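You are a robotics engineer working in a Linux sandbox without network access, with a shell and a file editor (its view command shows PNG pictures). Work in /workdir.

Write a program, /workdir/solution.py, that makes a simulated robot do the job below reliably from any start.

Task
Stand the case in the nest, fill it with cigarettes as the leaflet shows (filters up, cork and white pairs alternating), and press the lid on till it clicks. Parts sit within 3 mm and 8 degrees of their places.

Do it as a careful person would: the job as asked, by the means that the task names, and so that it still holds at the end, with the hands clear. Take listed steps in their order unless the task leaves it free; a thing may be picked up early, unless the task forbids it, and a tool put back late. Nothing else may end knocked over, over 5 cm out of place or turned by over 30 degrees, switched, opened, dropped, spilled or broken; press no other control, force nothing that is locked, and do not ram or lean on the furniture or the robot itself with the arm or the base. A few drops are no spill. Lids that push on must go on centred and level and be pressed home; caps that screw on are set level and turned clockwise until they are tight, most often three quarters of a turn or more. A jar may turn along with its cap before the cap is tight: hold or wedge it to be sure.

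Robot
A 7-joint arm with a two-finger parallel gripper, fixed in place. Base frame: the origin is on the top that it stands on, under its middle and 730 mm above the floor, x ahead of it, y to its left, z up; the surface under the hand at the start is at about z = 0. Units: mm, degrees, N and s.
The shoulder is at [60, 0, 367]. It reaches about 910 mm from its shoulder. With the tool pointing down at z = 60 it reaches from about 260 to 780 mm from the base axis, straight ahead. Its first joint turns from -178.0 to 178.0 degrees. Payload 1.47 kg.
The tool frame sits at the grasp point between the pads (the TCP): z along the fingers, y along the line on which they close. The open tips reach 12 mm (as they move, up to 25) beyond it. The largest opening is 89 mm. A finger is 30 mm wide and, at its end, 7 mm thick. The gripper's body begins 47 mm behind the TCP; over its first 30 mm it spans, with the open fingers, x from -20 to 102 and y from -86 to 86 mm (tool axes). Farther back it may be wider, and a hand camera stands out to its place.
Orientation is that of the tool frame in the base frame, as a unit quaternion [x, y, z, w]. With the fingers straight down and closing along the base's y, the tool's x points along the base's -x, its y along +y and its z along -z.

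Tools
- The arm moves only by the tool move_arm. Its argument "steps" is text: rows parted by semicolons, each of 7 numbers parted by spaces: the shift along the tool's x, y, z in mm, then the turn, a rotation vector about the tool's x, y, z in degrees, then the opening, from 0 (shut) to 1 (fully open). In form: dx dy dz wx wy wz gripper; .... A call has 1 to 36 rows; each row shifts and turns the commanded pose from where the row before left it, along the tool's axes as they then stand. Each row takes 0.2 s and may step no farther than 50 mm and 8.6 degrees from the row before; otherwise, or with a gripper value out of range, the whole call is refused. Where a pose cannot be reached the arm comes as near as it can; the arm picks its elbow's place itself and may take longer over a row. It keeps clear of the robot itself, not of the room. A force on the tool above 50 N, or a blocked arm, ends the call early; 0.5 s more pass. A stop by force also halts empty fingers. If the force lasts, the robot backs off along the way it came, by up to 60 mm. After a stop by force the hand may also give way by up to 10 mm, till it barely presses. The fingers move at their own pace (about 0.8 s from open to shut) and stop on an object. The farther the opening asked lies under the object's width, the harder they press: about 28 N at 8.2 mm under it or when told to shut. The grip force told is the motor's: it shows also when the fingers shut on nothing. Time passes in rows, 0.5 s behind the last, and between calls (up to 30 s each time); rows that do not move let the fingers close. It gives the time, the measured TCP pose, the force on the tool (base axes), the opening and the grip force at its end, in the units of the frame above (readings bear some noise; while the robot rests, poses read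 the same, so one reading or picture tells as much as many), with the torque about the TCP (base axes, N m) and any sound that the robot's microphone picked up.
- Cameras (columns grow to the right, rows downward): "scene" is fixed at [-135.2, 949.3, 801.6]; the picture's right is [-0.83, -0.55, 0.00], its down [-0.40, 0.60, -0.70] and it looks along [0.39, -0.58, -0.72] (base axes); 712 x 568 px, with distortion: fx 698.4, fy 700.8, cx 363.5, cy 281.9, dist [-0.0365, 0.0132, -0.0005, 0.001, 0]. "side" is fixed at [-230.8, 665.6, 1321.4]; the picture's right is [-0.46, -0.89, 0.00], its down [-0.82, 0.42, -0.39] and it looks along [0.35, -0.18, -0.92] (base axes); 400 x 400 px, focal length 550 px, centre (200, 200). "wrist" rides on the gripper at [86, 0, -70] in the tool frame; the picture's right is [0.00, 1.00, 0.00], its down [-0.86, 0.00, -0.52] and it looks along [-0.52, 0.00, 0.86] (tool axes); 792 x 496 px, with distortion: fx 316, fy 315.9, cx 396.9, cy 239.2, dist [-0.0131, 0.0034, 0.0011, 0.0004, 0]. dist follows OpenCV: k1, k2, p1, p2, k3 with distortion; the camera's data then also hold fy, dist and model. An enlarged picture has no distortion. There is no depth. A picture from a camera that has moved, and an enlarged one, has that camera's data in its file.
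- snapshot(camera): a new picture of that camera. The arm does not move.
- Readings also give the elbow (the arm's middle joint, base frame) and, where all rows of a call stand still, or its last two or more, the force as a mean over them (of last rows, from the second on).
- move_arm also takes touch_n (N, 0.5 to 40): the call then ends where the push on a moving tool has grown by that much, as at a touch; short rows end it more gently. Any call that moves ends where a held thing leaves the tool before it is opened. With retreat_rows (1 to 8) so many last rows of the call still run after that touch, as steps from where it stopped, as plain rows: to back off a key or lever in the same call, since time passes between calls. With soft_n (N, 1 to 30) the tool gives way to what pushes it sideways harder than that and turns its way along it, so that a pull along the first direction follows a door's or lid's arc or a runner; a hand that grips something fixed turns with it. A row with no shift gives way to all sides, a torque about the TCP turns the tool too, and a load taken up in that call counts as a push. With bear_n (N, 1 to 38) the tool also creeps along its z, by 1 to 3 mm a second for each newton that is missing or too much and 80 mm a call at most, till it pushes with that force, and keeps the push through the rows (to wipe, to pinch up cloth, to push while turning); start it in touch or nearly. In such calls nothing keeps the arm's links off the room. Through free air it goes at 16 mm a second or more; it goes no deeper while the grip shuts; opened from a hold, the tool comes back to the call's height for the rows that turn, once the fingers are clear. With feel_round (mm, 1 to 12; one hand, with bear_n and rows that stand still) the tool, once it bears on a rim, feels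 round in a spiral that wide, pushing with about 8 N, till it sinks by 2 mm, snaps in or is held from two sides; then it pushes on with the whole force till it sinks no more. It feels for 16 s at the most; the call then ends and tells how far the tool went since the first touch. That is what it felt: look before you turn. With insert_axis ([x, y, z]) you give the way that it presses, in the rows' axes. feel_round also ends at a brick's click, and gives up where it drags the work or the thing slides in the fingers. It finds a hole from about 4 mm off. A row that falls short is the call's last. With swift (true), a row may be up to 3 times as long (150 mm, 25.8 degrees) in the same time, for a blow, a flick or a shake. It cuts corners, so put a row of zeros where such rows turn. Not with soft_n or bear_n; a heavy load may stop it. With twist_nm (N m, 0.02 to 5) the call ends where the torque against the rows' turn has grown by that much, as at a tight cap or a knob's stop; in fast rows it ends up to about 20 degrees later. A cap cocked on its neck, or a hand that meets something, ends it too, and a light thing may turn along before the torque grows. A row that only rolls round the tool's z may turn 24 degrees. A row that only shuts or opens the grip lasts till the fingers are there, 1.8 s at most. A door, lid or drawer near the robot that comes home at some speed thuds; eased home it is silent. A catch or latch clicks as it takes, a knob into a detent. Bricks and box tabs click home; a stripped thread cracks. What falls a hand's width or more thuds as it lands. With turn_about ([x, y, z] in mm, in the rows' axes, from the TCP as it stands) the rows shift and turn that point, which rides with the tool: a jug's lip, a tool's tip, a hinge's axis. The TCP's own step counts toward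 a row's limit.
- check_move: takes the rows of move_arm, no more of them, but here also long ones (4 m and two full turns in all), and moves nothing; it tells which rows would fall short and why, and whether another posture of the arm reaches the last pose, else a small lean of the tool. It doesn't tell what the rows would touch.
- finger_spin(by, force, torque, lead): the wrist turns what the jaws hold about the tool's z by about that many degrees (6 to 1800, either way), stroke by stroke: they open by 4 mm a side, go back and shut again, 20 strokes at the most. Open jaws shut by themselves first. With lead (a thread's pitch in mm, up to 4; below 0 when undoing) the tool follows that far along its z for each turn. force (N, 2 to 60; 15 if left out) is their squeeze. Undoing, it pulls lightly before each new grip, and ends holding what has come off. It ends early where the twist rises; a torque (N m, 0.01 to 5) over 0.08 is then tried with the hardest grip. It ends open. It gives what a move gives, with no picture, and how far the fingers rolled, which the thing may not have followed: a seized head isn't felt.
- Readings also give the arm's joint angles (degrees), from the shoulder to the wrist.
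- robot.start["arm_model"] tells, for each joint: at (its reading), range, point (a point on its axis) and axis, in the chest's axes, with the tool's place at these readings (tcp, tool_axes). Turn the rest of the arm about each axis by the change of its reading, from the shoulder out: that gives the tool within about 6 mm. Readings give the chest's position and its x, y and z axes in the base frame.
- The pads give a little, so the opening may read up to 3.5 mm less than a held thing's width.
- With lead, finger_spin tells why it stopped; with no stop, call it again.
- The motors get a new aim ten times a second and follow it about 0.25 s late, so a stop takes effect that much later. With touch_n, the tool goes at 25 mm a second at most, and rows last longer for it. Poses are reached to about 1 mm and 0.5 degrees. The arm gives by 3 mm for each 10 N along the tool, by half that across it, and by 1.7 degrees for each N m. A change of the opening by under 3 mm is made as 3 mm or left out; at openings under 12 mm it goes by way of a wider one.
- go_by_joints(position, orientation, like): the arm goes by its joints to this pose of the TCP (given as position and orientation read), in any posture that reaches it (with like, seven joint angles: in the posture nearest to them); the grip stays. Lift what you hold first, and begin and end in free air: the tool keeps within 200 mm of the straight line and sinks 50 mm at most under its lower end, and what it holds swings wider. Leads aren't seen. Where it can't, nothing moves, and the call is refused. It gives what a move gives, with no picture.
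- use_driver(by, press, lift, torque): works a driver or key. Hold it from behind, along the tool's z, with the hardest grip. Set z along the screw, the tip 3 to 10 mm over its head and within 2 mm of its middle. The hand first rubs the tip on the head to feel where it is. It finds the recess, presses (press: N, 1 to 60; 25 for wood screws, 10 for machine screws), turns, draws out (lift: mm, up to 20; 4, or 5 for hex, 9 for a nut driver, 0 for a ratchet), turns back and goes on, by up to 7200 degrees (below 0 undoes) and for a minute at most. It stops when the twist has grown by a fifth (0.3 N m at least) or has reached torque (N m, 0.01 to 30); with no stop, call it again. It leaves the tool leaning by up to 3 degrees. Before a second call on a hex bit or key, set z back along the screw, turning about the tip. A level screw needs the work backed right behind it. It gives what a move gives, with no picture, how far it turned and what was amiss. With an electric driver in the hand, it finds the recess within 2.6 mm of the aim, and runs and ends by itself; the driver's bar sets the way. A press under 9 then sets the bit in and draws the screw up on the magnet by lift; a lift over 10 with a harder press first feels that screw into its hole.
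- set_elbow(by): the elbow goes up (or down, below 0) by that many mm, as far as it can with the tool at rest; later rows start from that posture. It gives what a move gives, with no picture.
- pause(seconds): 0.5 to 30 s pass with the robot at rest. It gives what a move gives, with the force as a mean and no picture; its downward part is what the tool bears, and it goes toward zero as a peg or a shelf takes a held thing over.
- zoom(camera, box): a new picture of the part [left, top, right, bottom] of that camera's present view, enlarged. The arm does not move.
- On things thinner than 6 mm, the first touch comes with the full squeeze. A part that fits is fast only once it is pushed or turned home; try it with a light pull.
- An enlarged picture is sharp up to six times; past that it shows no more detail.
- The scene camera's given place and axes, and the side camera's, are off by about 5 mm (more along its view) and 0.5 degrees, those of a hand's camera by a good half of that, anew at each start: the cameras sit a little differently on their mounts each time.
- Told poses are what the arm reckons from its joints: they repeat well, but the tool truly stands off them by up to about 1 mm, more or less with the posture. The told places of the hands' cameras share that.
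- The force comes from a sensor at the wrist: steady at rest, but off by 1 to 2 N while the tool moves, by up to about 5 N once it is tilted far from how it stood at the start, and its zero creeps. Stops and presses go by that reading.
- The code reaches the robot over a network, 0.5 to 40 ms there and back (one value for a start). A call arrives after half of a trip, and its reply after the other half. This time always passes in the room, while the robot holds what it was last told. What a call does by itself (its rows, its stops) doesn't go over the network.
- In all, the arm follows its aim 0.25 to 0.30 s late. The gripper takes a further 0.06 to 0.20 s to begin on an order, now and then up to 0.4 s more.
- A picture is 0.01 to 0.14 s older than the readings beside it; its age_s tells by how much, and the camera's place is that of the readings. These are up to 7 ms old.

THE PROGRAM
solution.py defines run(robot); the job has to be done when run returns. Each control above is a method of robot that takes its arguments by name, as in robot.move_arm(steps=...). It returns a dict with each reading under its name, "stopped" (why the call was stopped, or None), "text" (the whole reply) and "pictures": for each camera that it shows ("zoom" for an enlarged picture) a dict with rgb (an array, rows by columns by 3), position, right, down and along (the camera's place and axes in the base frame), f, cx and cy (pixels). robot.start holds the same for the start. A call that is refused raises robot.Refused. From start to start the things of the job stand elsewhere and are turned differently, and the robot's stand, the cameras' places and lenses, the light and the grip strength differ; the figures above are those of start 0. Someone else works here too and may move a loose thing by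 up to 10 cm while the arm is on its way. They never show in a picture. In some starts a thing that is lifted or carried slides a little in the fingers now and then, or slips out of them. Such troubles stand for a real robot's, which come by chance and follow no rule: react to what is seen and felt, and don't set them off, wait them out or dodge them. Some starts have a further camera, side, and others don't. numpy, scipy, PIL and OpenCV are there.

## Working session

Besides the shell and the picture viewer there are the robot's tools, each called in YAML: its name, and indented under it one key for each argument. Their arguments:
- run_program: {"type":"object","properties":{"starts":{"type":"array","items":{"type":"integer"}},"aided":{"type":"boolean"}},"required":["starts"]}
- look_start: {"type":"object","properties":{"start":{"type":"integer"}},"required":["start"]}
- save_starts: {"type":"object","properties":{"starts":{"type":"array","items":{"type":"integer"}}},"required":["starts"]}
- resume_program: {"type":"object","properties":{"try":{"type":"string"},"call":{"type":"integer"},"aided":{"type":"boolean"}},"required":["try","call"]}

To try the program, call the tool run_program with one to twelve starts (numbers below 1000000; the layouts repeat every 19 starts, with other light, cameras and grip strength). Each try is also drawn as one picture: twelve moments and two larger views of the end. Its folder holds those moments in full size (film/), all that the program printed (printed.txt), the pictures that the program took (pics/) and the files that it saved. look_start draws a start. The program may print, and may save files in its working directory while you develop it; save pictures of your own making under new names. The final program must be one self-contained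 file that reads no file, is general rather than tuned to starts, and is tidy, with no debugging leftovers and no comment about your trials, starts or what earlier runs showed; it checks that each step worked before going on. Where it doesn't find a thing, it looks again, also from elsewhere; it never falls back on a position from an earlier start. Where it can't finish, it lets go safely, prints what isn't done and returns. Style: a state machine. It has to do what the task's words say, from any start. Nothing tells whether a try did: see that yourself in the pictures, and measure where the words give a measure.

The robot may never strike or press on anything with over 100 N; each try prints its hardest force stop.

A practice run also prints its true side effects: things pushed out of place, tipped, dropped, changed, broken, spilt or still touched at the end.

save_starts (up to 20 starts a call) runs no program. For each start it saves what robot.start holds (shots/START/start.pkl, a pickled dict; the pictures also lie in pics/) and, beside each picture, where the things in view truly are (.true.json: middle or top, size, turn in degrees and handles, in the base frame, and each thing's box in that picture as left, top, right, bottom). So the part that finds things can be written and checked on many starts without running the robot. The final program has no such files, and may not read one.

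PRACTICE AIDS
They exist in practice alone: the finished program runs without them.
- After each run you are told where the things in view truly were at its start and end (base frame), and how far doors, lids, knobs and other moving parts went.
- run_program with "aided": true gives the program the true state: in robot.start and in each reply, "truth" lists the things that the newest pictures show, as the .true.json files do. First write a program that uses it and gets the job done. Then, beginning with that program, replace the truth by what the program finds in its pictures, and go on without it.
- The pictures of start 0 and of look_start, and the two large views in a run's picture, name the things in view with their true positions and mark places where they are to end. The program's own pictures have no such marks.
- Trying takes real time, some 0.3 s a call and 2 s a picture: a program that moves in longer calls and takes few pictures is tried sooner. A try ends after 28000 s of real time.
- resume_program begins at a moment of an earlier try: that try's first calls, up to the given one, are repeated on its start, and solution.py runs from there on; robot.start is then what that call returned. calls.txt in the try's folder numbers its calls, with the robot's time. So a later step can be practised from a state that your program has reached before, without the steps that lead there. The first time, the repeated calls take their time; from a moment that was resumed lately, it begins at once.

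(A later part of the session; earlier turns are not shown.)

```bash
cd /workdir/dev; ls -la; cat build.sh; cat p1_geometry.py; cat p2_arm.py
```

```text
total 140
drwxr-xr-x 2 agent agent  4096 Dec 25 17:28 .
drwxr-xr-x 7 agent agent  4096 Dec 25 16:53 ..
-rw-r--r-- 1 agent agent    48 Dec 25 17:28 build.sh
-rw-r--r-- 1 agent agent   757 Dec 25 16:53 e1.py
-rw-r--r-- 1 agent agent  1548 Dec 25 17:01 e2.py
-rw-r--r-- 1 agent agent  2067 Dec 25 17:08 e3.py
-rw-r--r-- 1 agent agent  2245 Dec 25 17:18 e4.py
-rw-r--r-- 1 agent agent   249 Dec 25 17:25 ld.py
-rw-r--r-- 1 agent agent 36436 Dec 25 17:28 lib.py
-rw-r--r-- 1 agent agent   892 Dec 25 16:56 mont.py
-rw-r--r-- 1 agent agent  5305 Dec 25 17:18 p1_geometry.py
-rw-r--r-- 1 agent agent  8336 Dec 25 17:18 p2_arm.py
-rw-r--r-- 1 agent agent  8396 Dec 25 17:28 p3_shapes.py
-rw-r--r-- 1 agent agent 14399 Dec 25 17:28 p4_vision.py
-rw-r--r-- 1 agent agent  1260 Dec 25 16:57 rect.py
-rw-r--r-- 1 agent agent  1974 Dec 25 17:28 t_survey.py
-rw-r--r-- 1 agent agent  1691 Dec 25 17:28 t_util.py
-rw-r--r-- 1 agent agent  3267 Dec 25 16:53 xlib.py
cd /workdir/dev; cat $(ls p[0-9]_*.py) > lib.py
"""Stand a cigarette case in its nest, fill it as the leaflet shows and press the lid on.

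Lengths are in mm, angles in degrees and forces in N. A pose is a 4 x 4 matrix in the base frame.
"""
import itertools

import cv2
import numpy as np
from scipy.spatial.transform import Rotation


class Setback(Exception):
    """A step did not work; the job looks again and tries anew."""


class Dropped(Setback):
    """The thing in the fingers is gone."""


# ---------------------------------------------------------------- geometry

UP = np.array([0.0, 0.0, 1.0])


def turn(vector):
    return cv2.Rodrigues(np.radians(np.asarray(vector, float)))[0]


def turn_vector(matrix):
    return Rotation.from_matrix(matrix).as_rotvec(degrees=True)


def turn_onto(a, b):
    """The shortest turn that takes direction a to direction b."""
    axis = np.cross(a, b)
    sine = np.linalg.norm(axis)
    return turn(axis / max(sine, 1e-9) * np.degrees(np.arctan2(sine, a @ b)))


def pose(axes=np.eye(3), place=(0, 0, 0)):
    result = np.eye(4)
    result[:3, :3], result[:3, 3] = axes, place
    return result


def flat_pose(x, y, z, yaw):
    return pose(turn([0, 0, yaw]), (x, y, z))


def shifted(frame, by):
    return pose(frame[:3, :3], frame[:3, 3] + by)


def inverse(frame):
    return pose(frame[:3, :3].T, -frame[:3, :3].T @ frame[:3, 3])


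def carry(frame, points):
    return np.asarray(points, float) @ frame[:3, :3].T + frame[:3, 3]


def nudged(frame, step):
    """The pose moved by step: a shift and a turn, both along its own axes."""
    return frame @ pose(turn(step[3:]), step[:3])


def gap(a, b):
    """The distance and the angle between two poses."""
    return np.linalg.norm(a[:3, 3] - b[:3, 3]), np.linalg.norm(turn_vector(a[:3, :3].T @ b[:3, :3]))


def wrap(angle):
    return (angle + 180) % 360 - 180


def bearing(vector):
    return np.degrees(np.arctan2(vector[1], vector[0]))


def level(angle):
    return np.array([np.cos(np.radians(angle)), np.sin(np.radians(angle)), 0.0])


def tilt(frame):
    return np.degrees(np.arccos(np.clip(frame[2, 2], -1, 1)))


def hand_axes(heading, pitch=0.0):
    """Tool axes with the camera on the side of heading; a positive pitch raises the camera."""
    return turn([0, 0, heading]) @ np.diag([1.0, -1, -1]) @ turn([0, pitch, 0])


def line(start, goal, step=40.0, step_angle=7.5):
    """Poses along the straight way from start (left out) to goal."""
    distance, angle = gap(start, goal)
    count = int(max(1, np.ceil(distance / step), np.ceil(angle / step_angle)))
    twist = turn_vector(start[:3, :3].T @ goal[:3, :3])
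    return [pose(start[:3, :3] @ turn(twist * s), start[:3, 3] + (goal[:3, 3] - start[:3, 3]) * s)
            for s in np.arange(1, count + 1) / count]


class Box:
    """A block between two corners, given in a frame of its own."""

    def __init__(self, low, high, frame=np.eye(4)):
        low, high = np.array(low, float), np.array(high, float)
        self.low, self.high = np.minimum(low, high), np.maximum(low, high)
        self.frame, self.back = frame, inverse(frame)
        self.half, self.middle = (self.high - self.low) / 2, (self.high + self.low) / 2

    def at(self, frame):
        return Box(self.low, self.high, frame @ self.frame)

    def corners(self):
        return carry(self.frame, list(itertools.product(*zip(self.low, self.high))))

    def distance(self, points):
        """How far the points are from the block; below zero inside it."""
        out = np.abs(carry(self.back, points) - self.middle) - self.half
        return np.linalg.norm(np.maximum(out, 0), axis=-1) + np.minimum(out.max(-1), 0)

    def hides(self, eye, points, slack=0.0):
        """Whether the block, shrunk by slack, lies between the eye and each point."""
        origin = carry(self.back, eye)
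        rays = carry(self.back, points) - origin
        rays[np.abs(rays) < 1e-9] = 1e-9
        a, b = (self.low + slack - origin) / rays, (self.high - slack - origin) / rays
        enter, leave = np.minimum(a, b).max(-1), np.maximum(a, b).min(-1)
        return (enter < leave) & (enter < 1) & (leave > 0)

    def faces(self, spacing):
        """For each face: points spread over it, its normal and the area that a point stands for."""
        counts = np.maximum(1, np.round(2 * self.half / spacing)).astype(int)
        for axis, side in itertools.product(range(3), (-1, 1)):
            ticks = [self.low[k] + 2 * self.half[k] * (np.arange(counts[k]) + 0.5) / counts[k] for k in range(3)]
            ticks[axis] = [self.middle[axis] + side * self.half[axis]]
            points = carry(self.frame, list(itertools.product(*ticks)))
            yield points, self.frame[:3, axis] * side, 4 * np.delete(self.half, axis).prod() / len(points)

    def skin(self, spacing):
        """Points all over the block's surface, its edges included."""
        counts = np.ceil(2 * self.half / spacing).astype(int) + 1
        grid = np.stack(np.meshgrid(*map(np.linspace, self.low, self.high, counts)), -1).reshape(-1, 3)
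        return carry(self.frame, grid[((grid == self.low) | (grid == self.high)).any(1)])


def block(x, y, z_low, z_high, at=(0, 0)):
    """An upright block of x by y about the point at."""
    return Box((at[0] - x / 2, at[1] - y / 2, z_low), (at[0] + x / 2, at[1] + y / 2, z_high))


# ---------------------------------------------------------------- the robot

FULL_OPENING = 88.9
CAMERA_MOUNT = pose(np.array([[0, 1, 0], [-0.8566, 0, -0.516], [-0.516, 0, 0.8566]]).T, (86.3, 0, -70.2))
ROBOT_STAND = [Box((-135, -152, 0), (158, 215, 101)), block(70, 70, 100, 1200, at=(-96, 160))]
HAND_BODY = [Box((-21, -52, -78), (21, 52, -47)), Box((-30, -52, -110), (30, 52, -78)),
             Box((-39, -56, -175), (39, 56, -110)), Box((-56, -18, -135), (-30, 18, -80)),
             Box((70, -20, -97), (104, 20, -56)), Box((30, -10, -130), (75, 10, -80))]
EASY_LOW = np.array([-170, -110, -170, 33, -115, 10, -168])
EASY_HIGH = np.array([170, 112, 170, 177, 115, 150, 168])


def finger_reach(opening):
    """How far the finger tips stand beyond the TCP; the fingers swing on links."""
    return np.sqrt(55.0 ** 2 - (opening / 2 - 9) ** 2) - 29.9


def finger_boxes(opening):
    pad, tip = opening / 2, finger_reach(opening)
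    parts = [(15, 0, 7, 18, 0), (15, 0, 14, 40, 18), (16, 0, 27, 52, 38), (12, -12, 42, 85, 52)]
    return [Box((-x, side * (pad + inner), tip - back), (x, side * (pad + outer), tip - front))
            for x, inner, outer, back, front in parts for side in (-1, 1)]


def hand_points(*openings):
    boxes = [box for opening in openings for box in finger_boxes(opening)]
    return np.vstack([box.skin(7) for box in boxes] + [box.skin(11) for box in HAND_BODY])


class Kinematics:
    """The arm as robot.start describes it, for trying out motions before they are made."""

    def __init__(self, start):
        model = start["arm_model"]
        chest = np.array(start["chest position"])
        self.rest = np.array(model["at"])
        self.points, self.axes = np.array(model["point"]) + chest, np.array(model["axis"])
        self.tool = pose(Rotation.from_matrix(np.array(model["tool_axes"]).T).as_matrix(), model["tcp"] + chest)
        self.shoulder = self.points[0]

    def forward(self, joints):
        """The tool's pose, and a point on each joint's axis with that axis."""
        axes, place = np.eye(3), np.zeros(3)
        points, directions = np.zeros((7, 3)), np.zeros((7, 3))
        for k, angle in enumerate(joints - self.rest):
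            points[k], directions[k] = axes @ self.points[k] + place, axes @ self.axes[k]
            axes = axes @ turn(self.axes[k] * angle)
            place = points[k] - axes @ self.points[k]
        return pose(axes, place) @ self.tool, points, directions

    def solve(self, goal, joints, rounds=8):
        """Joint angles for the pose that are near the given ones; None where the arm is not at ease."""
        for _ in range(rounds):
            tool, points, axes = self.forward(joints)
            error = np.r_[(goal[:3, 3] - tool[:3, 3]) / 300, cv2.Rodrigues(goal[:3, :3] @ tool[:3, :3].T)[0][:, 0]]
            if np.linalg.norm(error) < 0.003:
                return joints if ((joints > EASY_LOW) & (joints < EASY_HIGH)).all() else None
            jacobian = np.vstack([np.cross(axes, tool[:3, 3] - points).T / 300, axes.T])
            step = jacobian.T @ np.linalg.solve(jacobian @ jacobian.T + 1e-4 * np.eye(6), error)
            joints = joints + np.degrees(step) * min(1, 0.35 / np.abs(step).max())
        return None

    def plain_posture(self, goal):
        """Joint angles for the pose with the elbow up, or None."""
        azimuth = bearing(goal[:3, 3] - self.shoulder)
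        roll = wrap(azimuth - bearing(np.cross(UP, goal[:3, 1])))
        return self.solve(goal, np.array([azimuth, 15, 0, 115, 0, 50, roll]), rounds=25)

    def links(self, joints):
        """Balls that cover the elbow, the forearm and the wrist: their middles and radii."""
        tool, points, axes = self.forward(joints)
        forearm = points[4] - np.linspace(0, 340, 9)[:, None] * axes[4]
        wrist = carry(tool, [(0, 0, -190), (0, 0, -225), (0, 0, -260)])
        return np.vstack([points[3], forearm, wrist]), np.r_[75, 66, 66, np.full(7, 56), 44, 50, 50]

    def swing(self, start, goal):
        """Poses that go round the shoulder from start to goal and keep the last joint off its stop."""
        def polar(frame):
            out = frame[:3, 3] - self.shoulder
            axes = turn([0, 0, -bearing(out)]) @ frame[:3, :3]
            lean = turn_onto(-UP, axes[:, 2])
            return np.r_[bearing(out), np.hypot(*out[:2]), frame[2, 3], bearing(lean.T @ axes[:, 0]), turn_vector(lean)]

        def between(s):
            azimuth, radius, height, heading, *lean = a + (b - a) * s
            place = np.r_[self.shoulder[:2], height] + level(azimuth) * radius
            return pose(turn([0, 0, azimuth]) @ turn(lean) @ hand_axes(heading), place)

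        a, b = polar(start), polar(goal)
        steps = np.array([gap(between(s), between(s + 0.125)) for s in np.arange(8) / 8]).max(0) * 8
        count = int(max(1, np.ceil(steps[0] / 40), np.ceil(steps[1] / 7.5)))
        return [between(s) for s in np.arange(1, count + 1) / count]


class Arm:
    """Moves the tool along lists of poses and keeps the newest readings."""

    def __init__(self, robot):
        self.robot = robot
        self.kinematics = Kinematics(robot.start)
        self.clicks = 0
        self.holding = False
        self.read(robot.start)
        self.aim, self.opening = self.tool, min(self.width, FULL_OPENING)

    def read(self, reply):
        self.tool = pose(Rotation.from_quat(reply["orientation"]).as_matrix(), reply["position"])
        self.joints = np.array(reply["joint angles"])
        self.force = np.array(reply["contact_force"])
        self.width = reply["width"]
        self.clicks += "click" in reply["text"]
        self.stopped = reply["stopped"]

    def rows(self, start, poses):
        rows = []
        for before, after in zip([start] + poses, poses):
            step = inverse(before) @ after
            numbers = [*step[:3, 3], *turn_vector(step[:3, :3]), min(1, self.opening / FULL_OPENING)]
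            rows.append(" ".join(f"{number:.4f}" for number in numbers))
        return "; ".join(rows)

    def follow(self, poses, **options):
        """Go through the poses; False where the robot stopped early."""
        held = self.width
        for first in range(0, len(poses), 36):
            part = poses[first:first + 36]
            self.read(self.robot.move_arm(steps=self.rows(self.aim, part), **options))
            distance, angle = gap(self.tool, part[-1])
            pressing = np.linalg.norm(self.force) > 5
            short = distance > 15 or angle > 4
            astray = (distance > 2.5 or angle > 1) and not pressing
            self.aim = self.tool if self.stopped or short or astray else part[-1]
            if self.holding and self.width < held - 2:
                self.holding = False
                raise Dropped("the thing slipped out of the fingers")
            if self.stopped or short:
                return False
        return True

    def slide(self, by, step=25.0, **options):
        """Shift the tool in a straight line; False where it was stopped."""
        return self.follow(line(self.aim, shifted(self.aim, by), step), **options)

    def settle(self, goal, within=0.35):
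        """Take out what is left between the measured pose and the goal nearby."""
        for _ in range(3):
            distance, angle = gap(self.tool, goal)
            if distance < within and angle < within:
                break
            self.follow(line(self.aim, goal @ inverse(self.tool) @ self.aim) * 1)

    def open_to(self, opening):
        self.holding = False
        self.opening = opening
        self.follow([self.aim])

    def grip(self, width):
        """Shut the fingers on a thing of that width; False where they found something else."""
        self.open_to(max(width - 9, 0))
        self.holding = -3.0 < self.width - width < 1.5
        return self.holding

    def rest(self, seconds=0.5):
        self.read(self.robot.pause(seconds=seconds))

    def untwist(self, goal):
        """Go to a pose in free air by the joints, so as to end with the elbow up."""
        like = self.kinematics.plain_posture(goal)
        self.read(self.robot.go_by_joints(position=goal[:3, 3].tolist(), like=like.tolist(),
                                          orientation=Rotation.from_matrix(goal[:3, :3]).as_quat().tolist()))
        self.aim = self.tool
```

```bash
cd /workdir/dev; cat p3_shapes.py; cat p4_vision.py
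```

```text
# ---------------------------------------------------------------- the things

CIGARETTE_LENGTH, CIGARETTE_WIDTH, FILTER_LENGTH = 100.0, 8.0, 30.0
CELL_PITCH, CELL_MOUTH = 12.7, 11.5
CASE_WIDTH, CASE_DEPTH, CASE_SHOULDER, CASE_HEIGHT, CASE_FLOOR = 72.6, 34.6, 60.0, 72.0, 4.0
LID_HEIGHT = 48.0
NEST_FLOOR, NEST_HEIGHT = 14.0, 36.0
BOARD_TOP, RACK_TOP = 11.0, 46.0
HALF_TURN = flat_pose(0, 0, 0, 180)


def rectangle(x, y, z, at=(0, 0)):
    corners = [(at[0] + i * x / 2, at[1] + j * y / 2, z) for i, j in ((-1, -1), (1, -1), (1, 1), (-1, 1))]
    return list(zip(corners, corners[1:] + corners[:1]))


def posts(x, y, z_low, z_high):
    return [((i * x / 2, j * y / 2, z_low), (i * x / 2, j * y / 2, z_high)) for i in (-1, 1) for j in (-1, 1)]


class Shape:
    """What a thing looks like: solid blocks, painted patches and sharp edges, all in its own frame."""

    def __init__(self, name, solids, spacing, edges=(), rests=(np.eye(4),), mark=None):
        self.name, self.rests = name, rests
        self.boxes = [box for box, _ in solids]
        self.corners = np.vstack([box.corners() for box in self.boxes])
        self.middle = (self.corners.min(0) + self.corners.max(0)) / 2
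        self.radius = np.linalg.norm(self.corners - self.middle, axis=1).max()
        self.patches = {}
        for box, paint in solids:
            for points, normal, area in box.faces(spacing):
                bare = np.min([other.distance(points + normal * 0.5) for other in self.boxes], axis=0) > 0
                for point in points[bare]:
                    self.add_patch(point, normal * area, mark(point, normal, paint) if mark else paint)
        self.edge_points, self.edge_directions = np.zeros((0, 3)), np.zeros((0, 3))
        for a, b in np.array(edges, float):
            length = np.linalg.norm(b - a)
            along = np.linspace(1.8, length - 1.8, max(2, int(length / 2.5)))[:, None]
            self.edge_points = np.vstack([self.edge_points, a + (b - a) / length * along])
            self.edge_directions = np.vstack([self.edge_directions, (b - a) / length + 0 * along])

    def add_patch(self, point, facing, paint):
        """A spot of paint; facing is its normal times its weight."""
        if paint:
            self.patches.setdefault(paint, []).append(np.r_[point, facing])

    def add_apron(self, x, y, spacing, paint):
        """Expect that paint on the table along a rectangle round the thing."""
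        for a, b in np.array(rectangle(x, y, 0)):
            for point in np.linspace(a, b, int(np.linalg.norm(b - a) / spacing), endpoint=False):
                self.add_patch(point, UP * spacing ** 2, paint)

    def solids(self, frame):
        return [box.at(frame) for box in self.boxes]

    def outline(self, eye):
        """Points on the edges and the edges' directions there."""
        return self.edge_points, self.edge_directions

    def centre(self, frame):
        return carry(frame, self.middle)

    def resting(self, rest, x, y, yaw, floor=0.0):
        """The pose in which it lies on the floor in the way of rest, with its middle over x, y."""
        frame = flat_pose(0, 0, 0, yaw) @ rest
        return shifted(frame, np.r_[[x, y] - self.centre(frame)[:2], floor - carry(frame, self.corners)[:, 2].min()])


class Cigarette(Shape):
    """Its frame is at the lit end, with z towards the filter."""

    def __init__(self, kind):
        joint = CIGARETTE_LENGTH - FILTER_LENGTH
        super().__init__(kind + " cigarette", [(block(7, 7, 0, joint), "paper"),
                                               (block(7, 7, joint, CIGARETTE_LENGTH), FILTER_PAINT[kind])],
                         5, rests=[pose(turn([90, 0, 0]))])
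        self.kind = kind

    def outline(self, eye):
        radius, ahead = CIGARETTE_WIDTH / 2, bearing(eye)
        spread = np.degrees(np.arccos(min(1, radius / np.hypot(*eye[:2]))))
        points = [level(ahead + side * spread) * radius + UP * z for side in (-1, 1) for z in np.arange(2, 99, 2.5)]
        directions = [UP] * len(points)
        for z in (0, CIGARETTE_LENGTH - FILTER_LENGTH, CIGARETTE_LENGTH):
            end_seen = (z == 0 and eye[2] < 0) or (z == CIGARETTE_LENGTH and eye[2] > z)
            for angle in ahead + np.linspace(-55, 55, 9) + 180 * end_seen:
                points.append(level(angle) * radius + UP * z)
                directions.append(level(angle + 90))
        return np.array(points), np.array(directions)


def cell_place(column, row):
    """Where a cell lies in the case's frame; columns run from -2 to 2, rows are -1 and 1."""
    return np.array([column * CELL_PITCH, row * CELL_PITCH / 2, 0.0])


def make_case():
    def mark(point, normal, paint):
        label = paint == "blue" and abs(normal[1]) > 0.5 and abs(point[0]) < 29 and 16 < point[2] < 37
        return "label" if label else paint

    edges = rectangle(CASE_WIDTH, CASE_DEPTH, 0) + rectangle(CASE_WIDTH, CASE_DEPTH, CASE_SHOULDER)
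    edges += posts(CASE_WIDTH, CASE_DEPTH, 0, CASE_SHOULDER) + rectangle(66.7, 28.7, CASE_SHOULDER)
    edges += posts(66.7, 28.7, CASE_SHOULDER, 69) + rectangle(64.7, 26.7, CASE_HEIGHT)
    for column, row in itertools.product(range(-2, 3), (-1, 1)):
        edges += rectangle(CELL_MOUTH, CELL_MOUTH, CASE_HEIGHT, cell_place(column, row))
    solids = [(block(CASE_WIDTH, CASE_DEPTH, 0, CASE_SHOULDER), "blue"), (block(66, 28, CASE_SHOULDER, CASE_HEIGHT), "gold")]
    return Shape("case", solids, 6, edges, RESTS_OF_A_BOX, mark)


def make_lid():
    def mark(point, normal, paint):
        if abs(normal[1]) > 0.5 and abs(point[0]) < 29 and 29 < point[2] < 38:
            return "print"
        if abs(normal[1]) > 0.5 and abs(point[0]) < 5 and 7 < point[2] < 21:
            return None
        return "hollow" if normal[2] < -0.5 else paint

    edges = rectangle(CASE_WIDTH, CASE_DEPTH, 0) + rectangle(CASE_WIDTH, CASE_DEPTH, LID_HEIGHT)
    edges += posts(CASE_WIDTH, CASE_DEPTH, 0, LID_HEIGHT)
    lid = Shape("lid", [(block(CASE_WIDTH, CASE_DEPTH, 0, LID_HEIGHT), "blue")], 6, edges, RESTS_OF_A_BOX, mark)
    for side, x, z in itertools.product((-1, 1), (-2, 2), (11, 14, 17)):
        lid.add_patch((x, side * CASE_DEPTH / 2, z), (0, side * 70, 0), "gold")
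    return lid


def make_nest():
    edges = rectangle(92, 53.6, NEST_HEIGHT) + rectangle(80, 41.6, NEST_HEIGHT) + rectangle(139, 95, NEST_FLOOR - 3)
    nest = Shape("nest", [(block(140, 96, 0, 12), "grey"), (block(92, 53.6, 12, NEST_HEIGHT), "grey")], 9, edges)
    nest.add_apron(175, 131, 12, "table")
    return nest


def make_stand(kind):
    rows, places = {"cork": ((-40, 40), (-55, 0, 55)), "white": ((40,), (-75, -25, 25, 75))}[kind]
    solids = [(block(210, 160, 0, BOARD_TOP), "wood")]
    solids += [(block(places[-1] * 2 + 40, 24, BOARD_TOP, RACK_TOP, (0, row)), "wood") for row in rows]
    stand = Shape(kind + " stand", solids, 14)
    stand.add_apron(245, 195, 16, "table")
    stand.slots = [flat_pose(x, y, BOARD_TOP, 0) for y in rows for x in places]
    for slot, z, angle in itertools.product(stand.slots, range(44, 100, 8), (0, 90, 180, 270)):
        paint = FILTER_PAINT[kind] if z > CIGARETTE_LENGTH - FILTER_LENGTH else "paper"
        stand.add_patch(carry(slot, UP * z), level(angle) * 250, paint + " stick")
    return stand


def make_leaflet():
    """Its frame is at the middle of the lower edge, with y towards the back."""
    sheet = pose(turn([-27.3, 0, 0]))
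    leaflet = Shape("leaflet", [(Box((-210, 0, 0), (210, 5, 298), sheet), None), (Box((-210, 0, 0), (210, 190, 5)), None)], 200)
    for x, z in itertools.product(np.arange(-222, 223, 12), np.arange(-18, 320, 12)):
        edge = min(210 - abs(x), z, 298 - z)
        if z > 0 and abs(edge) < 19:
            leaflet.add_patch(carry(sheet, (x, 0, z)), -sheet[:3, 1] * 144, "paper" if edge > 0 else "not paper")
        elif z < 0:
            leaflet.add_patch((x, z, 0), UP * 144, "table")
        elif x % 36 == 6 and z % 36 == 6:
            leaflet.add_patch(carry(sheet, (x, 0, z)), -sheet[:3, 1] * 400, "paper")
    return leaflet


FILTER_PAINT = {"cork": "cork", "white": "paper"}
RESTS_OF_A_BOX = [np.eye(4), pose(turn([90, 0, 0])), pose(turn([0, 90, 0])), pose(turn([180, 0, 0]))]
CASE, LID, NEST, LEAFLET = make_case(), make_lid(), make_nest(), make_leaflet()
STANDS = {kind: make_stand(kind) for kind in FILTER_PAINT}
CIGARETTES = {kind: Cigarette(kind) for kind in FILTER_PAINT}


# ---------------------------------------------------------------- seeing


def ramp(values, zero, one):
    return np.clip((values - zero) / (one - zero), 0, 1)


def log_colours(rgb):
    """Per pixel: redness, blueness and brightness, on a logarithmic scale."""
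    red, green, blue = cv2.split(np.log(cv2.GaussianBlur(rgb.astype(np.float32), (0, 0), 0.8) + 2))
    return np.dstack([red - green, blue - green, green])


def table_colour(pictures):
    """The colour of the green table top as one camera shows it; all paints are judged against it."""
    colours = np.vstack([log_colours(picture["rgb"])[::4, ::4].reshape(-1, 3) for picture in pictures])
    colours = colours[colours[:, 2] > 3.8]
    greenness = colours[:, 0] + colours[:, 1]
    return np.median(colours[(greenness < np.percentile(greenness, 12) + 0.08) & (colours[:, 0] < -0.05)], axis=0)


class Camera:
    """What has been learnt about a camera: its colour cast, and how far it sits off its told place."""

    def __init__(self):
        self.table = np.array([-0.2, -0.13, 4.8])
        self.offset = np.eye(4)


class View:
    """One picture, free of distortion, with the blocks that stand in front of the things in it."""

    def __init__(self, picture, camera, blinds=()):
        self.camera, self.blinds = camera, list(blinds)
        axes = np.array([picture["right"], picture["down"], picture["along"]]).T
        self.told = pose(Rotation.from_matrix(axes).as_matrix(), picture["position"])
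        self.focal, self.centre = picture["f"], np.array([picture["cx"], picture["cy"]])
        self.rgb = picture["rgb"]
        if picture.get("dist") is not None:
            def lens(fy):
                return np.array([[self.focal, 0, self.centre[0]], [0, fy, self.centre[1]], [0, 0, 1]])
            self.rgb = cv2.undistort(self.rgb, lens(picture["fy"]), np.array(picture["dist"], float), None, lens(self.focal))
        self.size = np.array(self.rgb.shape[1::-1])
        self.smooth = np.sqrt(cv2.GaussianBlur(self.rgb.astype(np.float32), (0, 0), 0.9))
        self.paints = {}

    @property
    def frame(self):
        return self.told @ self.camera.offset

    def project(self, points, frame=None):
        seen = carry(inverse(self.frame if frame is None else frame), points)
        return seen[..., :2] / np.maximum(seen[..., 2:], 1) * self.focal + self.centre

    def rays(self, pixels):
        flat = (np.asarray(pixels, float) - self.centre) / self.focal
        return np.concatenate([flat, np.ones_like(flat[..., :1])], -1) @ self.frame[:3, :3].T

    def shows(self, points, margin=3):
        pixels = self.project(points)
        seen = ((pixels > margin) & (pixels < self.size - margin)).all(-1)
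        for box in self.blinds:
            seen &= ~box.hides(self.frame[:3, 3], points)
        return seen

    def cover(self, boxes):
        """A mask of the pixels that the blocks take up."""
        mask = np.zeros(self.rgb.shape[:2], np.uint8)
        for box in boxes:
            if carry(inverse(self.frame), box.corners())[:, 2].min() > 5:
                cv2.fillConvexPoly(mask, cv2.convexHull(self.project(box.corners()).round().astype(np.int32)), 1)
        return mask > 0

    def hide(self, boxes):
        self.blinds += boxes
        self.paints = {}

    def paint(self, name):
        """Per pixel, from -1 to 1: how much it speaks for that paint; 0 where nothing can be told."""
        if not self.paints:
            self.paints = paint_maps(log_colours(self.rgb) - self.camera.table - (0.2, 0.13, 0))
            known = ~self.cover(self.blinds)
            known[[0, -1]] = known[:, [0, -1]] = False
            self.paints = {key: (value * known).astype(np.float32) for key, value in self.paints.items()}
        return self.paints[name]

    def sample(self, name, pixels):
        spots = np.clip(pixels + 0.5, 0, self.size - 1).astype(np.intp)
        return self.paint(name)[spots[..., 1], spots[..., 0]]


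def paint_maps(colours):
    """The evidence for each paint, from colours in which white paper has no redness and no blueness."""
    red, blue, light = cv2.split(colours.astype(np.float32))
    neutral = ramp(np.hypot(red, blue - 0.02), 0.15, 0.09)
    table = ramp(np.hypot(red + 0.2, (blue + 0.13) * 1.1), 0.16, 0.09)
    paper = neutral * ramp(light, 0.1, 0.35)
    grey = ramp(np.hypot(red + 0.01, blue - 0.05), 0.13, 0.08) * ramp(light, -1.4, -0.9) * ramp(light, 0.75, 0.5)
    warm = ramp(blue, -0.12, -0.2) * ramp(red, -0.06, 0.02)
    gold = warm * ramp(red + 0.42 * blue, 0.02, -0.02) * ramp(blue, -0.2, -0.28)
    cork = ramp(red, 0.27, 0.36) * ramp(blue, -0.35, -0.5) * (1 - gold)
    wood = warm * ramp(red, 0.08, 0.14) * (1 - gold) * (1 - cork)
    bluish = ramp(blue, 0.08, 0.17) * ramp(red, 0.0, -0.06)
    cloth = bluish * ramp(blue + 1.2 * red, 0.03, -0.03) * ramp(blue, 0.47, 0.38) * ramp(light, -0.75, -0.45)
    navy = bluish * (1 - cloth)
    glare = ramp(light, 0.3, 0.55) * ramp(blue, -0.06, -0.01)
    dark = ramp(light, -0.9, -1.4)
    stick = neutral * ramp(light, -0.35, -0.05)
    return {"table": 2 * table - 1 + dark * (1 - table), "wood": 2 * wood - 1, "cloth": cloth,
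            "grey": 2 * grey - 1, "paper": 2 * stick - 1, "not paper": 1 - 2 * paper,
            "gold": 3 * gold - 1.5 + 0.7 * wood, "cork": 2 * cork - 1 + 0.6 * wood,
            "paper stick": stick, "cork stick": cork,
            "blue": np.maximum(2 * navy + 0.6 * cloth, np.maximum(glare, 0.7 * dark)) - 1,
            "hollow": np.maximum(2 * navy, 1.3 * dark) - 1,
            "label": 2 * np.maximum(neutral, 0.4 * navy) - 1, "print": 2 * np.maximum(navy, 0.8 * neutral) - 1}


def paint_score(shape, frames, views):
    """For each pose: the area over which the views show the shape's paints, less that where they don't."""
    frames = np.asarray(frames, np.float32)
    total = np.zeros(len(frames))
    for view in views:
        seen = inverse(view.frame).astype(np.float32) @ frames
        axes, place = seen[:, :3, :3].transpose(0, 2, 1), seen[:, None, :3, 3]
        for paint, patches in shape.patches.items():
            patches = np.asarray(patches, np.float32)
            points = patches[:, :3] @ axes + place
            area = -np.einsum("npk,npk->np", patches[:, 3:] @ axes, points) / np.linalg.norm(points, axis=-1)
            pixels = points[..., :2] / np.maximum(points[..., 2:], 1) * view.focal + view.centre
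            total += (np.maximum(area, 0) * view.sample(paint, pixels)).sum(1)
    return total / len(views)


def paint_match(shape, frame, views):
    """The share of the shape, as the views would show it, that has the right paint: from -1 to 1."""
    score = area = 0.0
    for view, (paint, patches) in itertools.product(views, shape.patches.items()):
        patches = np.array(patches)
        points = carry(frame, patches[:, :3])
        rays = view.frame[:3, 3] - points
        facing = (patches[:, 3:] @ frame[:3, :3].T * rays).sum(1) / np.linalg.norm(rays, axis=1)
        weights = np.maximum(facing, 0) * view.shows(points)
        score, area = score + weights @ view.sample(paint, view.project(points)), area + weights.sum()
    return score / max(area, 300.0)


def polish(shape, frame, views, spread, floors=None, rounds=9, count=90):
    """Improve a pose by its paints. spread is the doubt in x, y, z and in the turns about them.

    With floors (lowest, highest), the thing's lowest corner is kept between these heights."""
    random = np.random.default_rng(0)
    spread = np.array(spread, float)
    for _ in range(rounds):
        steps = random.normal(size=(count, 6)) * spread
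        steps[0] = 0
        frames = varied(shape, frame, steps, floors)
        scores = paint_score(shape, frames, views)
        best = steps[np.argsort(-scores)[:count // 8]]
        frame = varied(shape, frame, best.mean(0, keepdims=True), floors)[0]
        spread = 0.55 * spread + 0.45 * np.sqrt((best ** 2).mean(0)) * 0.8
    return frame, paint_score(shape, [frame], views)[0]


def varied(shape, frame, steps, floors):
    """Poses that differ from the given one by shifts and by turns about the shape's middle."""
    frames = np.tile(np.eye(4), (len(steps), 1, 1))
    frames[:, :3, :3] = Rotation.from_rotvec(steps[:, 3:], degrees=True).as_matrix() @ frame[:3, :3]
    frames[:, :3, 3] = shape.centre(frame) + steps[:, :3] - frames[:, :3, :3] @ shape.middle
    if floors:
        lowest = (frames[:, 2, :3] @ shape.corners.T).min(1) + frames[:, 2, 3]
        frames[:, 2, 3] += np.clip(lowest, *floors) - lowest
    return frames


def likely_places(views, paint, height, size, area, count):
    """The spots on the table where most of a paint is seen at that height; area is (x, y, reach)."""
    ticks = np.arange(-area[2], area[2] + 1, 5.0)
    grid = np.stack(np.meshgrid(ticks + area[0], ticks + area[1], [height], indexing="ij"), -1)[:, :, 0]
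    evidence = sum(view.sample(paint, view.project(grid)) for view in views)
    window = (int(size / 5) | 1,) * 2
    seen = cv2.blur(np.maximum(evidence, 0), window)
    contrast = seen - 0.6 * cv2.blur(seen, (2 * window[0] + 1,) * 2)
    contrast[(np.hypot(grid[..., 0], grid[..., 1]) > 1000) | (ROBOT_STAND[0].distance(grid) < 0)] = 0
    places = []
    while len(places) < count and contrast.max() > 0.02:
        places.append(grid[np.unravel_index(contrast.argmax(), contrast.shape)][:2])
        contrast[np.linalg.norm(grid[..., :2] - places[-1], axis=-1) < 0.7 * size] = 0
    return places


def search(shape, views, places, stride, floors=(0, 0), rests=None, keep=4):
    """Poses of the shape near the places that fit the paints, best first, each with its score."""
    loose = floors[1] > floors[0]
    shifts = stride * np.array(list(itertools.product((-1, 0, 1), (-1, 0, 1), (0,))))
    starts = []
    for place, rest in itertools.product(places, rests or shape.rests):
        turned = [shape.resting(rest, *place, yaw, np.mean(floors)) for yaw in range(0, 360, 15)]
        frames = [shifted(frame, shift) for frame in turned for shift in shifts]
        scores = paint_score(shape, frames, views).reshape(2, -1)
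        starts += [(half.max(), frames[k * len(half) + half.argmax()]) for k, half in enumerate(scores)]
    spread = np.array([0.7 * stride, 0.7 * stride, 4 * loose, 5 * loose, 5 * loose, 8])
    starts.sort(key=lambda start: -start[0])
    found = [polish(shape, frame, views, spread, floors) for _, frame in starts[:2 * keep]]
    return sorted(found, key=lambda result: -result[1])[:keep]


def match_edges(shape, frame, view, reach, others=()):
    """Pair the visible points of the shape's outline with edges in the picture, up to reach mm away.

    Gives the points, the normals in the picture, the edges' places along them, and how many were sought."""
    eye = view.frame[:3, 3]
    own, directions = shape.outline(carry(inverse(frame), eye))
    points = carry(frame, own)
    scale = view.focal / np.linalg.norm(shape.centre(frame) - eye)
    span = max(2.5, reach * scale)
    seen = view.shows(points, span + 4)
    for box in shape.solids(frame):
        seen &= ~box.hides(eye, points, slack=0.8)
    for box in others:
        seen &= ~box.hides(eye, points)
    pixels = view.project(points)
    along = view.project(points + directions @ frame[:3, :3].T) - pixels
    seen &= np.linalg.norm(along, axis=1) > 0.2 * scale
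    own, pixels, along = own[seen], pixels[seen], along[seen]
    if not len(own):
        return own, pixels, np.zeros(0), 0
    along /= np.linalg.norm(along, axis=1, keepdims=True)
    normals = along[:, ::-1] * (1, -1)
    ticks = np.arange(-np.ceil(span) - 2, np.ceil(span) + 2.1, 0.5)
    profile = 0
    for side in (-1.5, 0, 1.5):
        spots = (pixels + along * side)[:, None] + normals[:, None] * ticks[:, None]
        profile = profile + cv2.remap(view.smooth, spots.astype(np.float32), None, cv2.INTER_LINEAR) / 3
    slope, ticks = np.linalg.norm(profile[:, 3:] - profile[:, :-3], axis=-1), ticks[:-3] + 0.75
    before, here, after = slope[:, :-2], slope[:, 1:-1], slope[:, 2:]
    peaks = (here > before) & (here >= after) & (here > 0.13) & (np.abs(ticks[1:-1]) <= span)
    merit = peaks * np.sqrt(np.minimum(here, 1.5)) * np.exp(-(ticks[1:-1] / span) ** 2)
    row, column = np.nonzero(merit.max(1) > 0)[0], merit.argmax(1)[merit.max(1) > 0]
    before, here, after = before[row, column], here[row, column], after[row, column]
    offsets = ticks[1:-1][column] + 0.25 * (before - after) / (before - 2 * here + after)
    return own[row], normals[row], (pixels[row] * normals[row]).sum(1) + offsets, len(own)


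def edge_errors(frame, view, matches, offset):
    """In mm, how far each point of the outline lies from the edge that it was paired with."""
    own, normals, places, _ = matches
    points, eye = carry(frame, own), view.told @ offset
    depth = np.linalg.norm(points - eye[:3, 3], axis=1)
    return ((view.project(points, eye) * normals).sum(1) - places) * depth / view.focal


def least_squares(errors, doubt, tolerance, start, rounds=3):
    """The step that makes the errors small, outliers aside, and stays within about doubt of zero."""
    doubt = np.asarray(doubt, float)
    step = np.array(start, float)
    for _ in range(rounds):
        now = errors(step)
        jacobian = np.array([(errors(step + 0.01 * unit) - now) / 0.01 for unit in np.eye(len(step))]).T
        weights = 0.2 / (1 + (now / tolerance) ** 2) ** 2 / tolerance ** 2
        normal = jacobian.T * weights @ jacobian + np.diag(doubt ** -2)
        step -= np.linalg.solve(normal, jacobian.T * weights @ now + step / doubt ** 2)
    return step


def fit_edges(shape, frame, views, doubt, reaches=(2.5, 1.6, 1.0, 0.6, 0.45), others=()):
    """Fit a pose to the edges in the views; doubt is along the shape's own axes.

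    Gives the pose and the share of the outline that lies on edges."""
    prior, moved = frame, np.zeros(6)
    for reach in reaches:
        matches = [match_edges(shape, frame, view, reach, others) for view in views]

        def errors(step):
            return np.concatenate([edge_errors(nudged(prior, step), view, match, view.camera.offset)
                                   for view, match in zip(views, matches)])

        moved = least_squares(errors, doubt, reach * 0.45, moved)
        frame = nudged(prior, moved)
    return frame, (np.abs(errors(moved)) < 0.35).sum() / max(20, sum(match[3] for match in matches))
```

```bash
cd /workdir/dev; cat ld.py t_util.py t_survey.py mont.py; cat e4.py
```

```text
import pickle,glob
def load(s):
    f=[f for f in sorted(glob.glob(f'/workdir/runs/0[01]*_start{s}/data.pkl')) if f.split('/')[3][:3] in('008','009','010')][-1]
    d=pickle.load(open(f,'rb'))
    return [x for x in d if 'pic' in x], d[-1]['truth']
from lib import *
from ld import load
from mont import mont
np.set_printoptions(linewidth=200,precision=2,suppress=True)
def views(s):
    d,t=load(s); W,S=Camera(),Camera()
    W.table=table_colour([x['pic'] for x in d if x['tag']=='survey']); S.table=table_colour([x['pic'] for x in d if x['tag']=='scene'])
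    out={}
    for x in d:
        if x['tag'] in('scene','start'): v=View(x['pic'],S,[b.at(x['tool']) for b in finger_boxes(x['w'])+HAND_BODY])
        else: v=View(x['pic'],W,[b.at(x['tool']) for b in finger_boxes(x['w'])+HAND_BODY[:1]])
        v.tool=x['tool']; out.setdefault(x['tag'],[]).append(v)
    return out,t
def draw(v,items,im=None):
    im=v.rgb.copy() if im is None else im
    for sh,fr in items:
        if len(sh.edge_points) or isinstance(sh,Cigarette):
            own,_=sh.outline(carry(inverse(fr),v.frame[:3,3])); P=carry(fr,own); ok=np.ones(len(P),bool)
            for b in sh.solids(fr): ok&=~b.hides(v.frame[:3,3],P,.8)
            for p in v.project(P[ok]): cv2.circle(im,tuple(int(c*16) for c in p),20,(255,0,0),-1,16,4)
        else:
            for b in sh.solids(fr):
                c=v.project(b.corners())
                for i,j in itertools.combinations(range(8),2):
                    if (i^j) in(1,2,4): cv2.line(im,tuple(c[i].astype(int)),tuple(c[j].astype(int)),(255,0,255),1)
    return im
def classes(v):
    names=['table','wood','grey','paper','gold','cork','blue','cloth']; cols=np.array([(0,120,0),(140,90,40),(120,120,120),(255,255,255),(255,230,0),(255,60,0),(0,0,255),(0,255,255),(0,0,0)],np.uint8)
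    m=np.stack([v.paint(n)*(0.9 if n=='grey' else 1) for n in names]+[np.full(v.rgb.shape[:2],.15)])
    return cols[m.argmax(0)]
from t_util import *
import time,sys,pickle
res={}
for s in (eval(sys.argv[1]) if len(sys.argv)>1 else range(19)):
    V,t=views(s); vs=V['survey']+V['scene']; t0=time.time(); area=(250,150,800); out=f'{s:2d}'; F={}
    for v in vs: v.hide(ROBOT_STAND)
    def rep(name,sh,found,tn,sym,dy=0):
        global out
        fr,sc=found[0]; F[name]=fr; T=t[tn]; c=sh.centre(fr)
        other=[x[1] for x in found if np.linalg.norm(sh.centre(x[0])-c)>40]
        e=(bearing(fr[:3,0])+dy-T['yaw']+sym/2)%sym-sym/2
        out+=f" |{name} {np.linalg.norm((c-T['centre'])[:3 if name in('case','lid') else 2]):.0f} {e:.0f} "+(f"t{tilt(fr)-T['tilt']:.0f} " if name in('case','lid') else '')+f"m{paint_match(sh,fr,vs):.2f}"+(f" r{max(other)/sc:.2f}" if other else '')
    pl=likely_places(vs,'wood',15,150,area,5)
    for k in('cork','white'): rep(k,STANDS[k],search(STANDS[k],vs,pl,14),k+' tip stand',180 if k=='cork' else 360)
    mid=(F['cork'][:2,3]+F['white'][:2,3])/2; ax=(F['cork'][:3,3]-F['white'][:3,3]); ax/=np.linalg.norm(ax)
    pl=likely_places(vs,'paper',100,250,(*mid,450),2)
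    pl=[p+d for p in pl for d in 45*np.array([(1,1),(1,-1),(-1,1),(-1,-1)])]
    rep('leaf',LEAFLET,search(LEAFLET,vs,pl,28,keep=3),'case leaflet',360)
    area=(*mid,550)
    pl=[p for p in likely_places(vs,'grey',20,100,area,8) if LEAFLET.solids(F['leaf'])[1].distance(np.r_[p,0])>20]
    rep('nest',NEST,search(NEST,vs,pl,10,keep=2),'packing nest',180)
    pl=[p for p in likely_places(vs,'blue',35,45,area,10) if LEAFLET.solids(F['leaf'])[1].distance(np.r_[p,0])>10]
    rep('case',CASE,search(CASE,vs,pl,10,(0,12),rests=CASE.rests[:2]),'cigarette case',180)
    pl=[p for p in pl if np.linalg.norm(p-CASE.centre(F['case'])[:2])>30]
    for v in vs: v.hide(CASE.solids(F['case']))
    rep('lid',LID,search(LID,vs,pl,10,(0,12),rests=LID.rests[:2]),'case lid',180)
    print(out,f'{time.time()-t0:.0f}s',flush=True); res[s]=F
if len(sys.argv)==1: pickle.dump(res,open('/tmp/survey.pkl','wb'))
import sys,pickle,cv2,numpy as np
def mont(ims,cols,w,out='/tmp/m.jpg',labels=None):
    h=int(w*max(i.shape[0]/i.shape[1] for i in ims)); h=min(h,int(w*0.8)); o=[]
    for k,i in enumerate(ims):
        s=min(w/i.shape[1],h/i.shape[0]); r=cv2.resize(i,None,fx=s,fy=s,interpolation=cv2.INTER_AREA if s<1 else cv2.INTER_CUBIC)
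        c=np.zeros((h,w,3),np.uint8); c[:r.shape[0],:r.shape[1]]=r[:h,:w]
        if labels: cv2.putText(c,str(labels[k]),(3,16),0,.55,(255,255,0),2)
        o.append(c)
    while len(o)%cols: o.append(o[0]*0)
    cv2.imwrite(out,np.vstack([np.hstack(o[i:i+cols]) for i in range(0,len(o),cols)])[:,:,::-1],[1,90])
if __name__=='__main__':
    d=pickle.load(open(sys.argv[1],'rb')); idx=eval(sys.argv[2]) if sys.argv[2]!='all' else range(len(d))
    mont([d[i]['pic']['rgb'] for i in idx],int(sys.argv[3]),int(sys.argv[4]),labels=[f"{i} {d[i]['tag']}" for i in idx])
import pickle
def run(robot):
    data=[]
    try: job(robot,data)
    finally: pickle.dump(data,open('data.pkl','wb'))
def job(robot,data):
    arm=Arm(robot); K=arm.kinematics; truth={}
    def keep(tag,r,name):
        T=r['truth']['things'] if isinstance(r['truth'],dict) else r['truth']
        for t in T:
            if 'size' in t: truth[t['name'] if 'tipped' not in t['name'] else (t['name'],tuple(t['centre']))]=t
        data.append(dict(tag=tag,pic=r['pictures'][name],tool=arm.tool,w=arm.width,q=arm.joints,truth=T))
    def go(goal):
        path=K.swing(arm.aim,goal); q=arm.joints
        for p in path:
            q=K.solve(p,q)
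            if q is None: return False
        arm.follow(path); data.append(dict(tag='ik',pred=q,real=arm.joints,err=gap(arm.tool,goal))); return True
    def zoom(tag,T,rad):
        q=carry(inverse(arm.tool@CAMERA_MOUNT),T); u=396.9+316*q[0]/q[2]; v=239.2+316*q[1]/q[2]; h=316*rad/q[2]
        keep(tag,robot.zoom(camera='wrist',box=[int(max(0,u-1.6*h)),int(max(0,v-h)),int(min(792,u+1.6*h)),int(min(496,v+h))]),'zoom')
    keep('start',robot.start,'scene')
    sc=robot.start['pictures']['scene']; mid=sc['position']-sc['along']*sc['position'][2]/sc['along'][2]
    az=bearing(mid-K.shoulder)
    arm.slide(UP*(400-arm.tool[2,3]),40)
    for i,a in enumerate((-35,0,35)):
        g=pose(hand_axes(az+a,28),np.r_[K.shoulder[:2],400]+level(az+a)*400)
        if i==0: arm.untwist(g)
        else: go(g)
        keep('survey',robot.snapshot(camera='wrist'),'wrist')
    keep('scene',robot.snapshot(camera='scene'),'scene')
    for name,tag,rad in(('packing nest','nest',85),('cigarette case','case',70),('case lid','lid',65)):
        c=np.array(truth[name]['centre']); a=bearing(c-K.shoulder)
        for h in(-50,50):
            if go(pose(hand_axes(a+h),np.r_[c[:2],190]+level(a+h)*25)): zoom(tag,c,rad)
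    for name,tag in(('white tip stand','white'),('cork tip stand','cork')):
        c=np.array(truth[name]['centre']); a=bearing(c-K.shoulder)
        far=np.linalg.norm(c[:2]-K.shoulder[:2])>500
        if go(pose(hand_axes(a,25*far),np.r_[c[:2],250]-level(a)*40*far+level(a)*30*(not far))): keep(tag,robot.snapshot(camera='wrist'),'wrist')
    data.append(dict(tag='truth',truth=truth))
```

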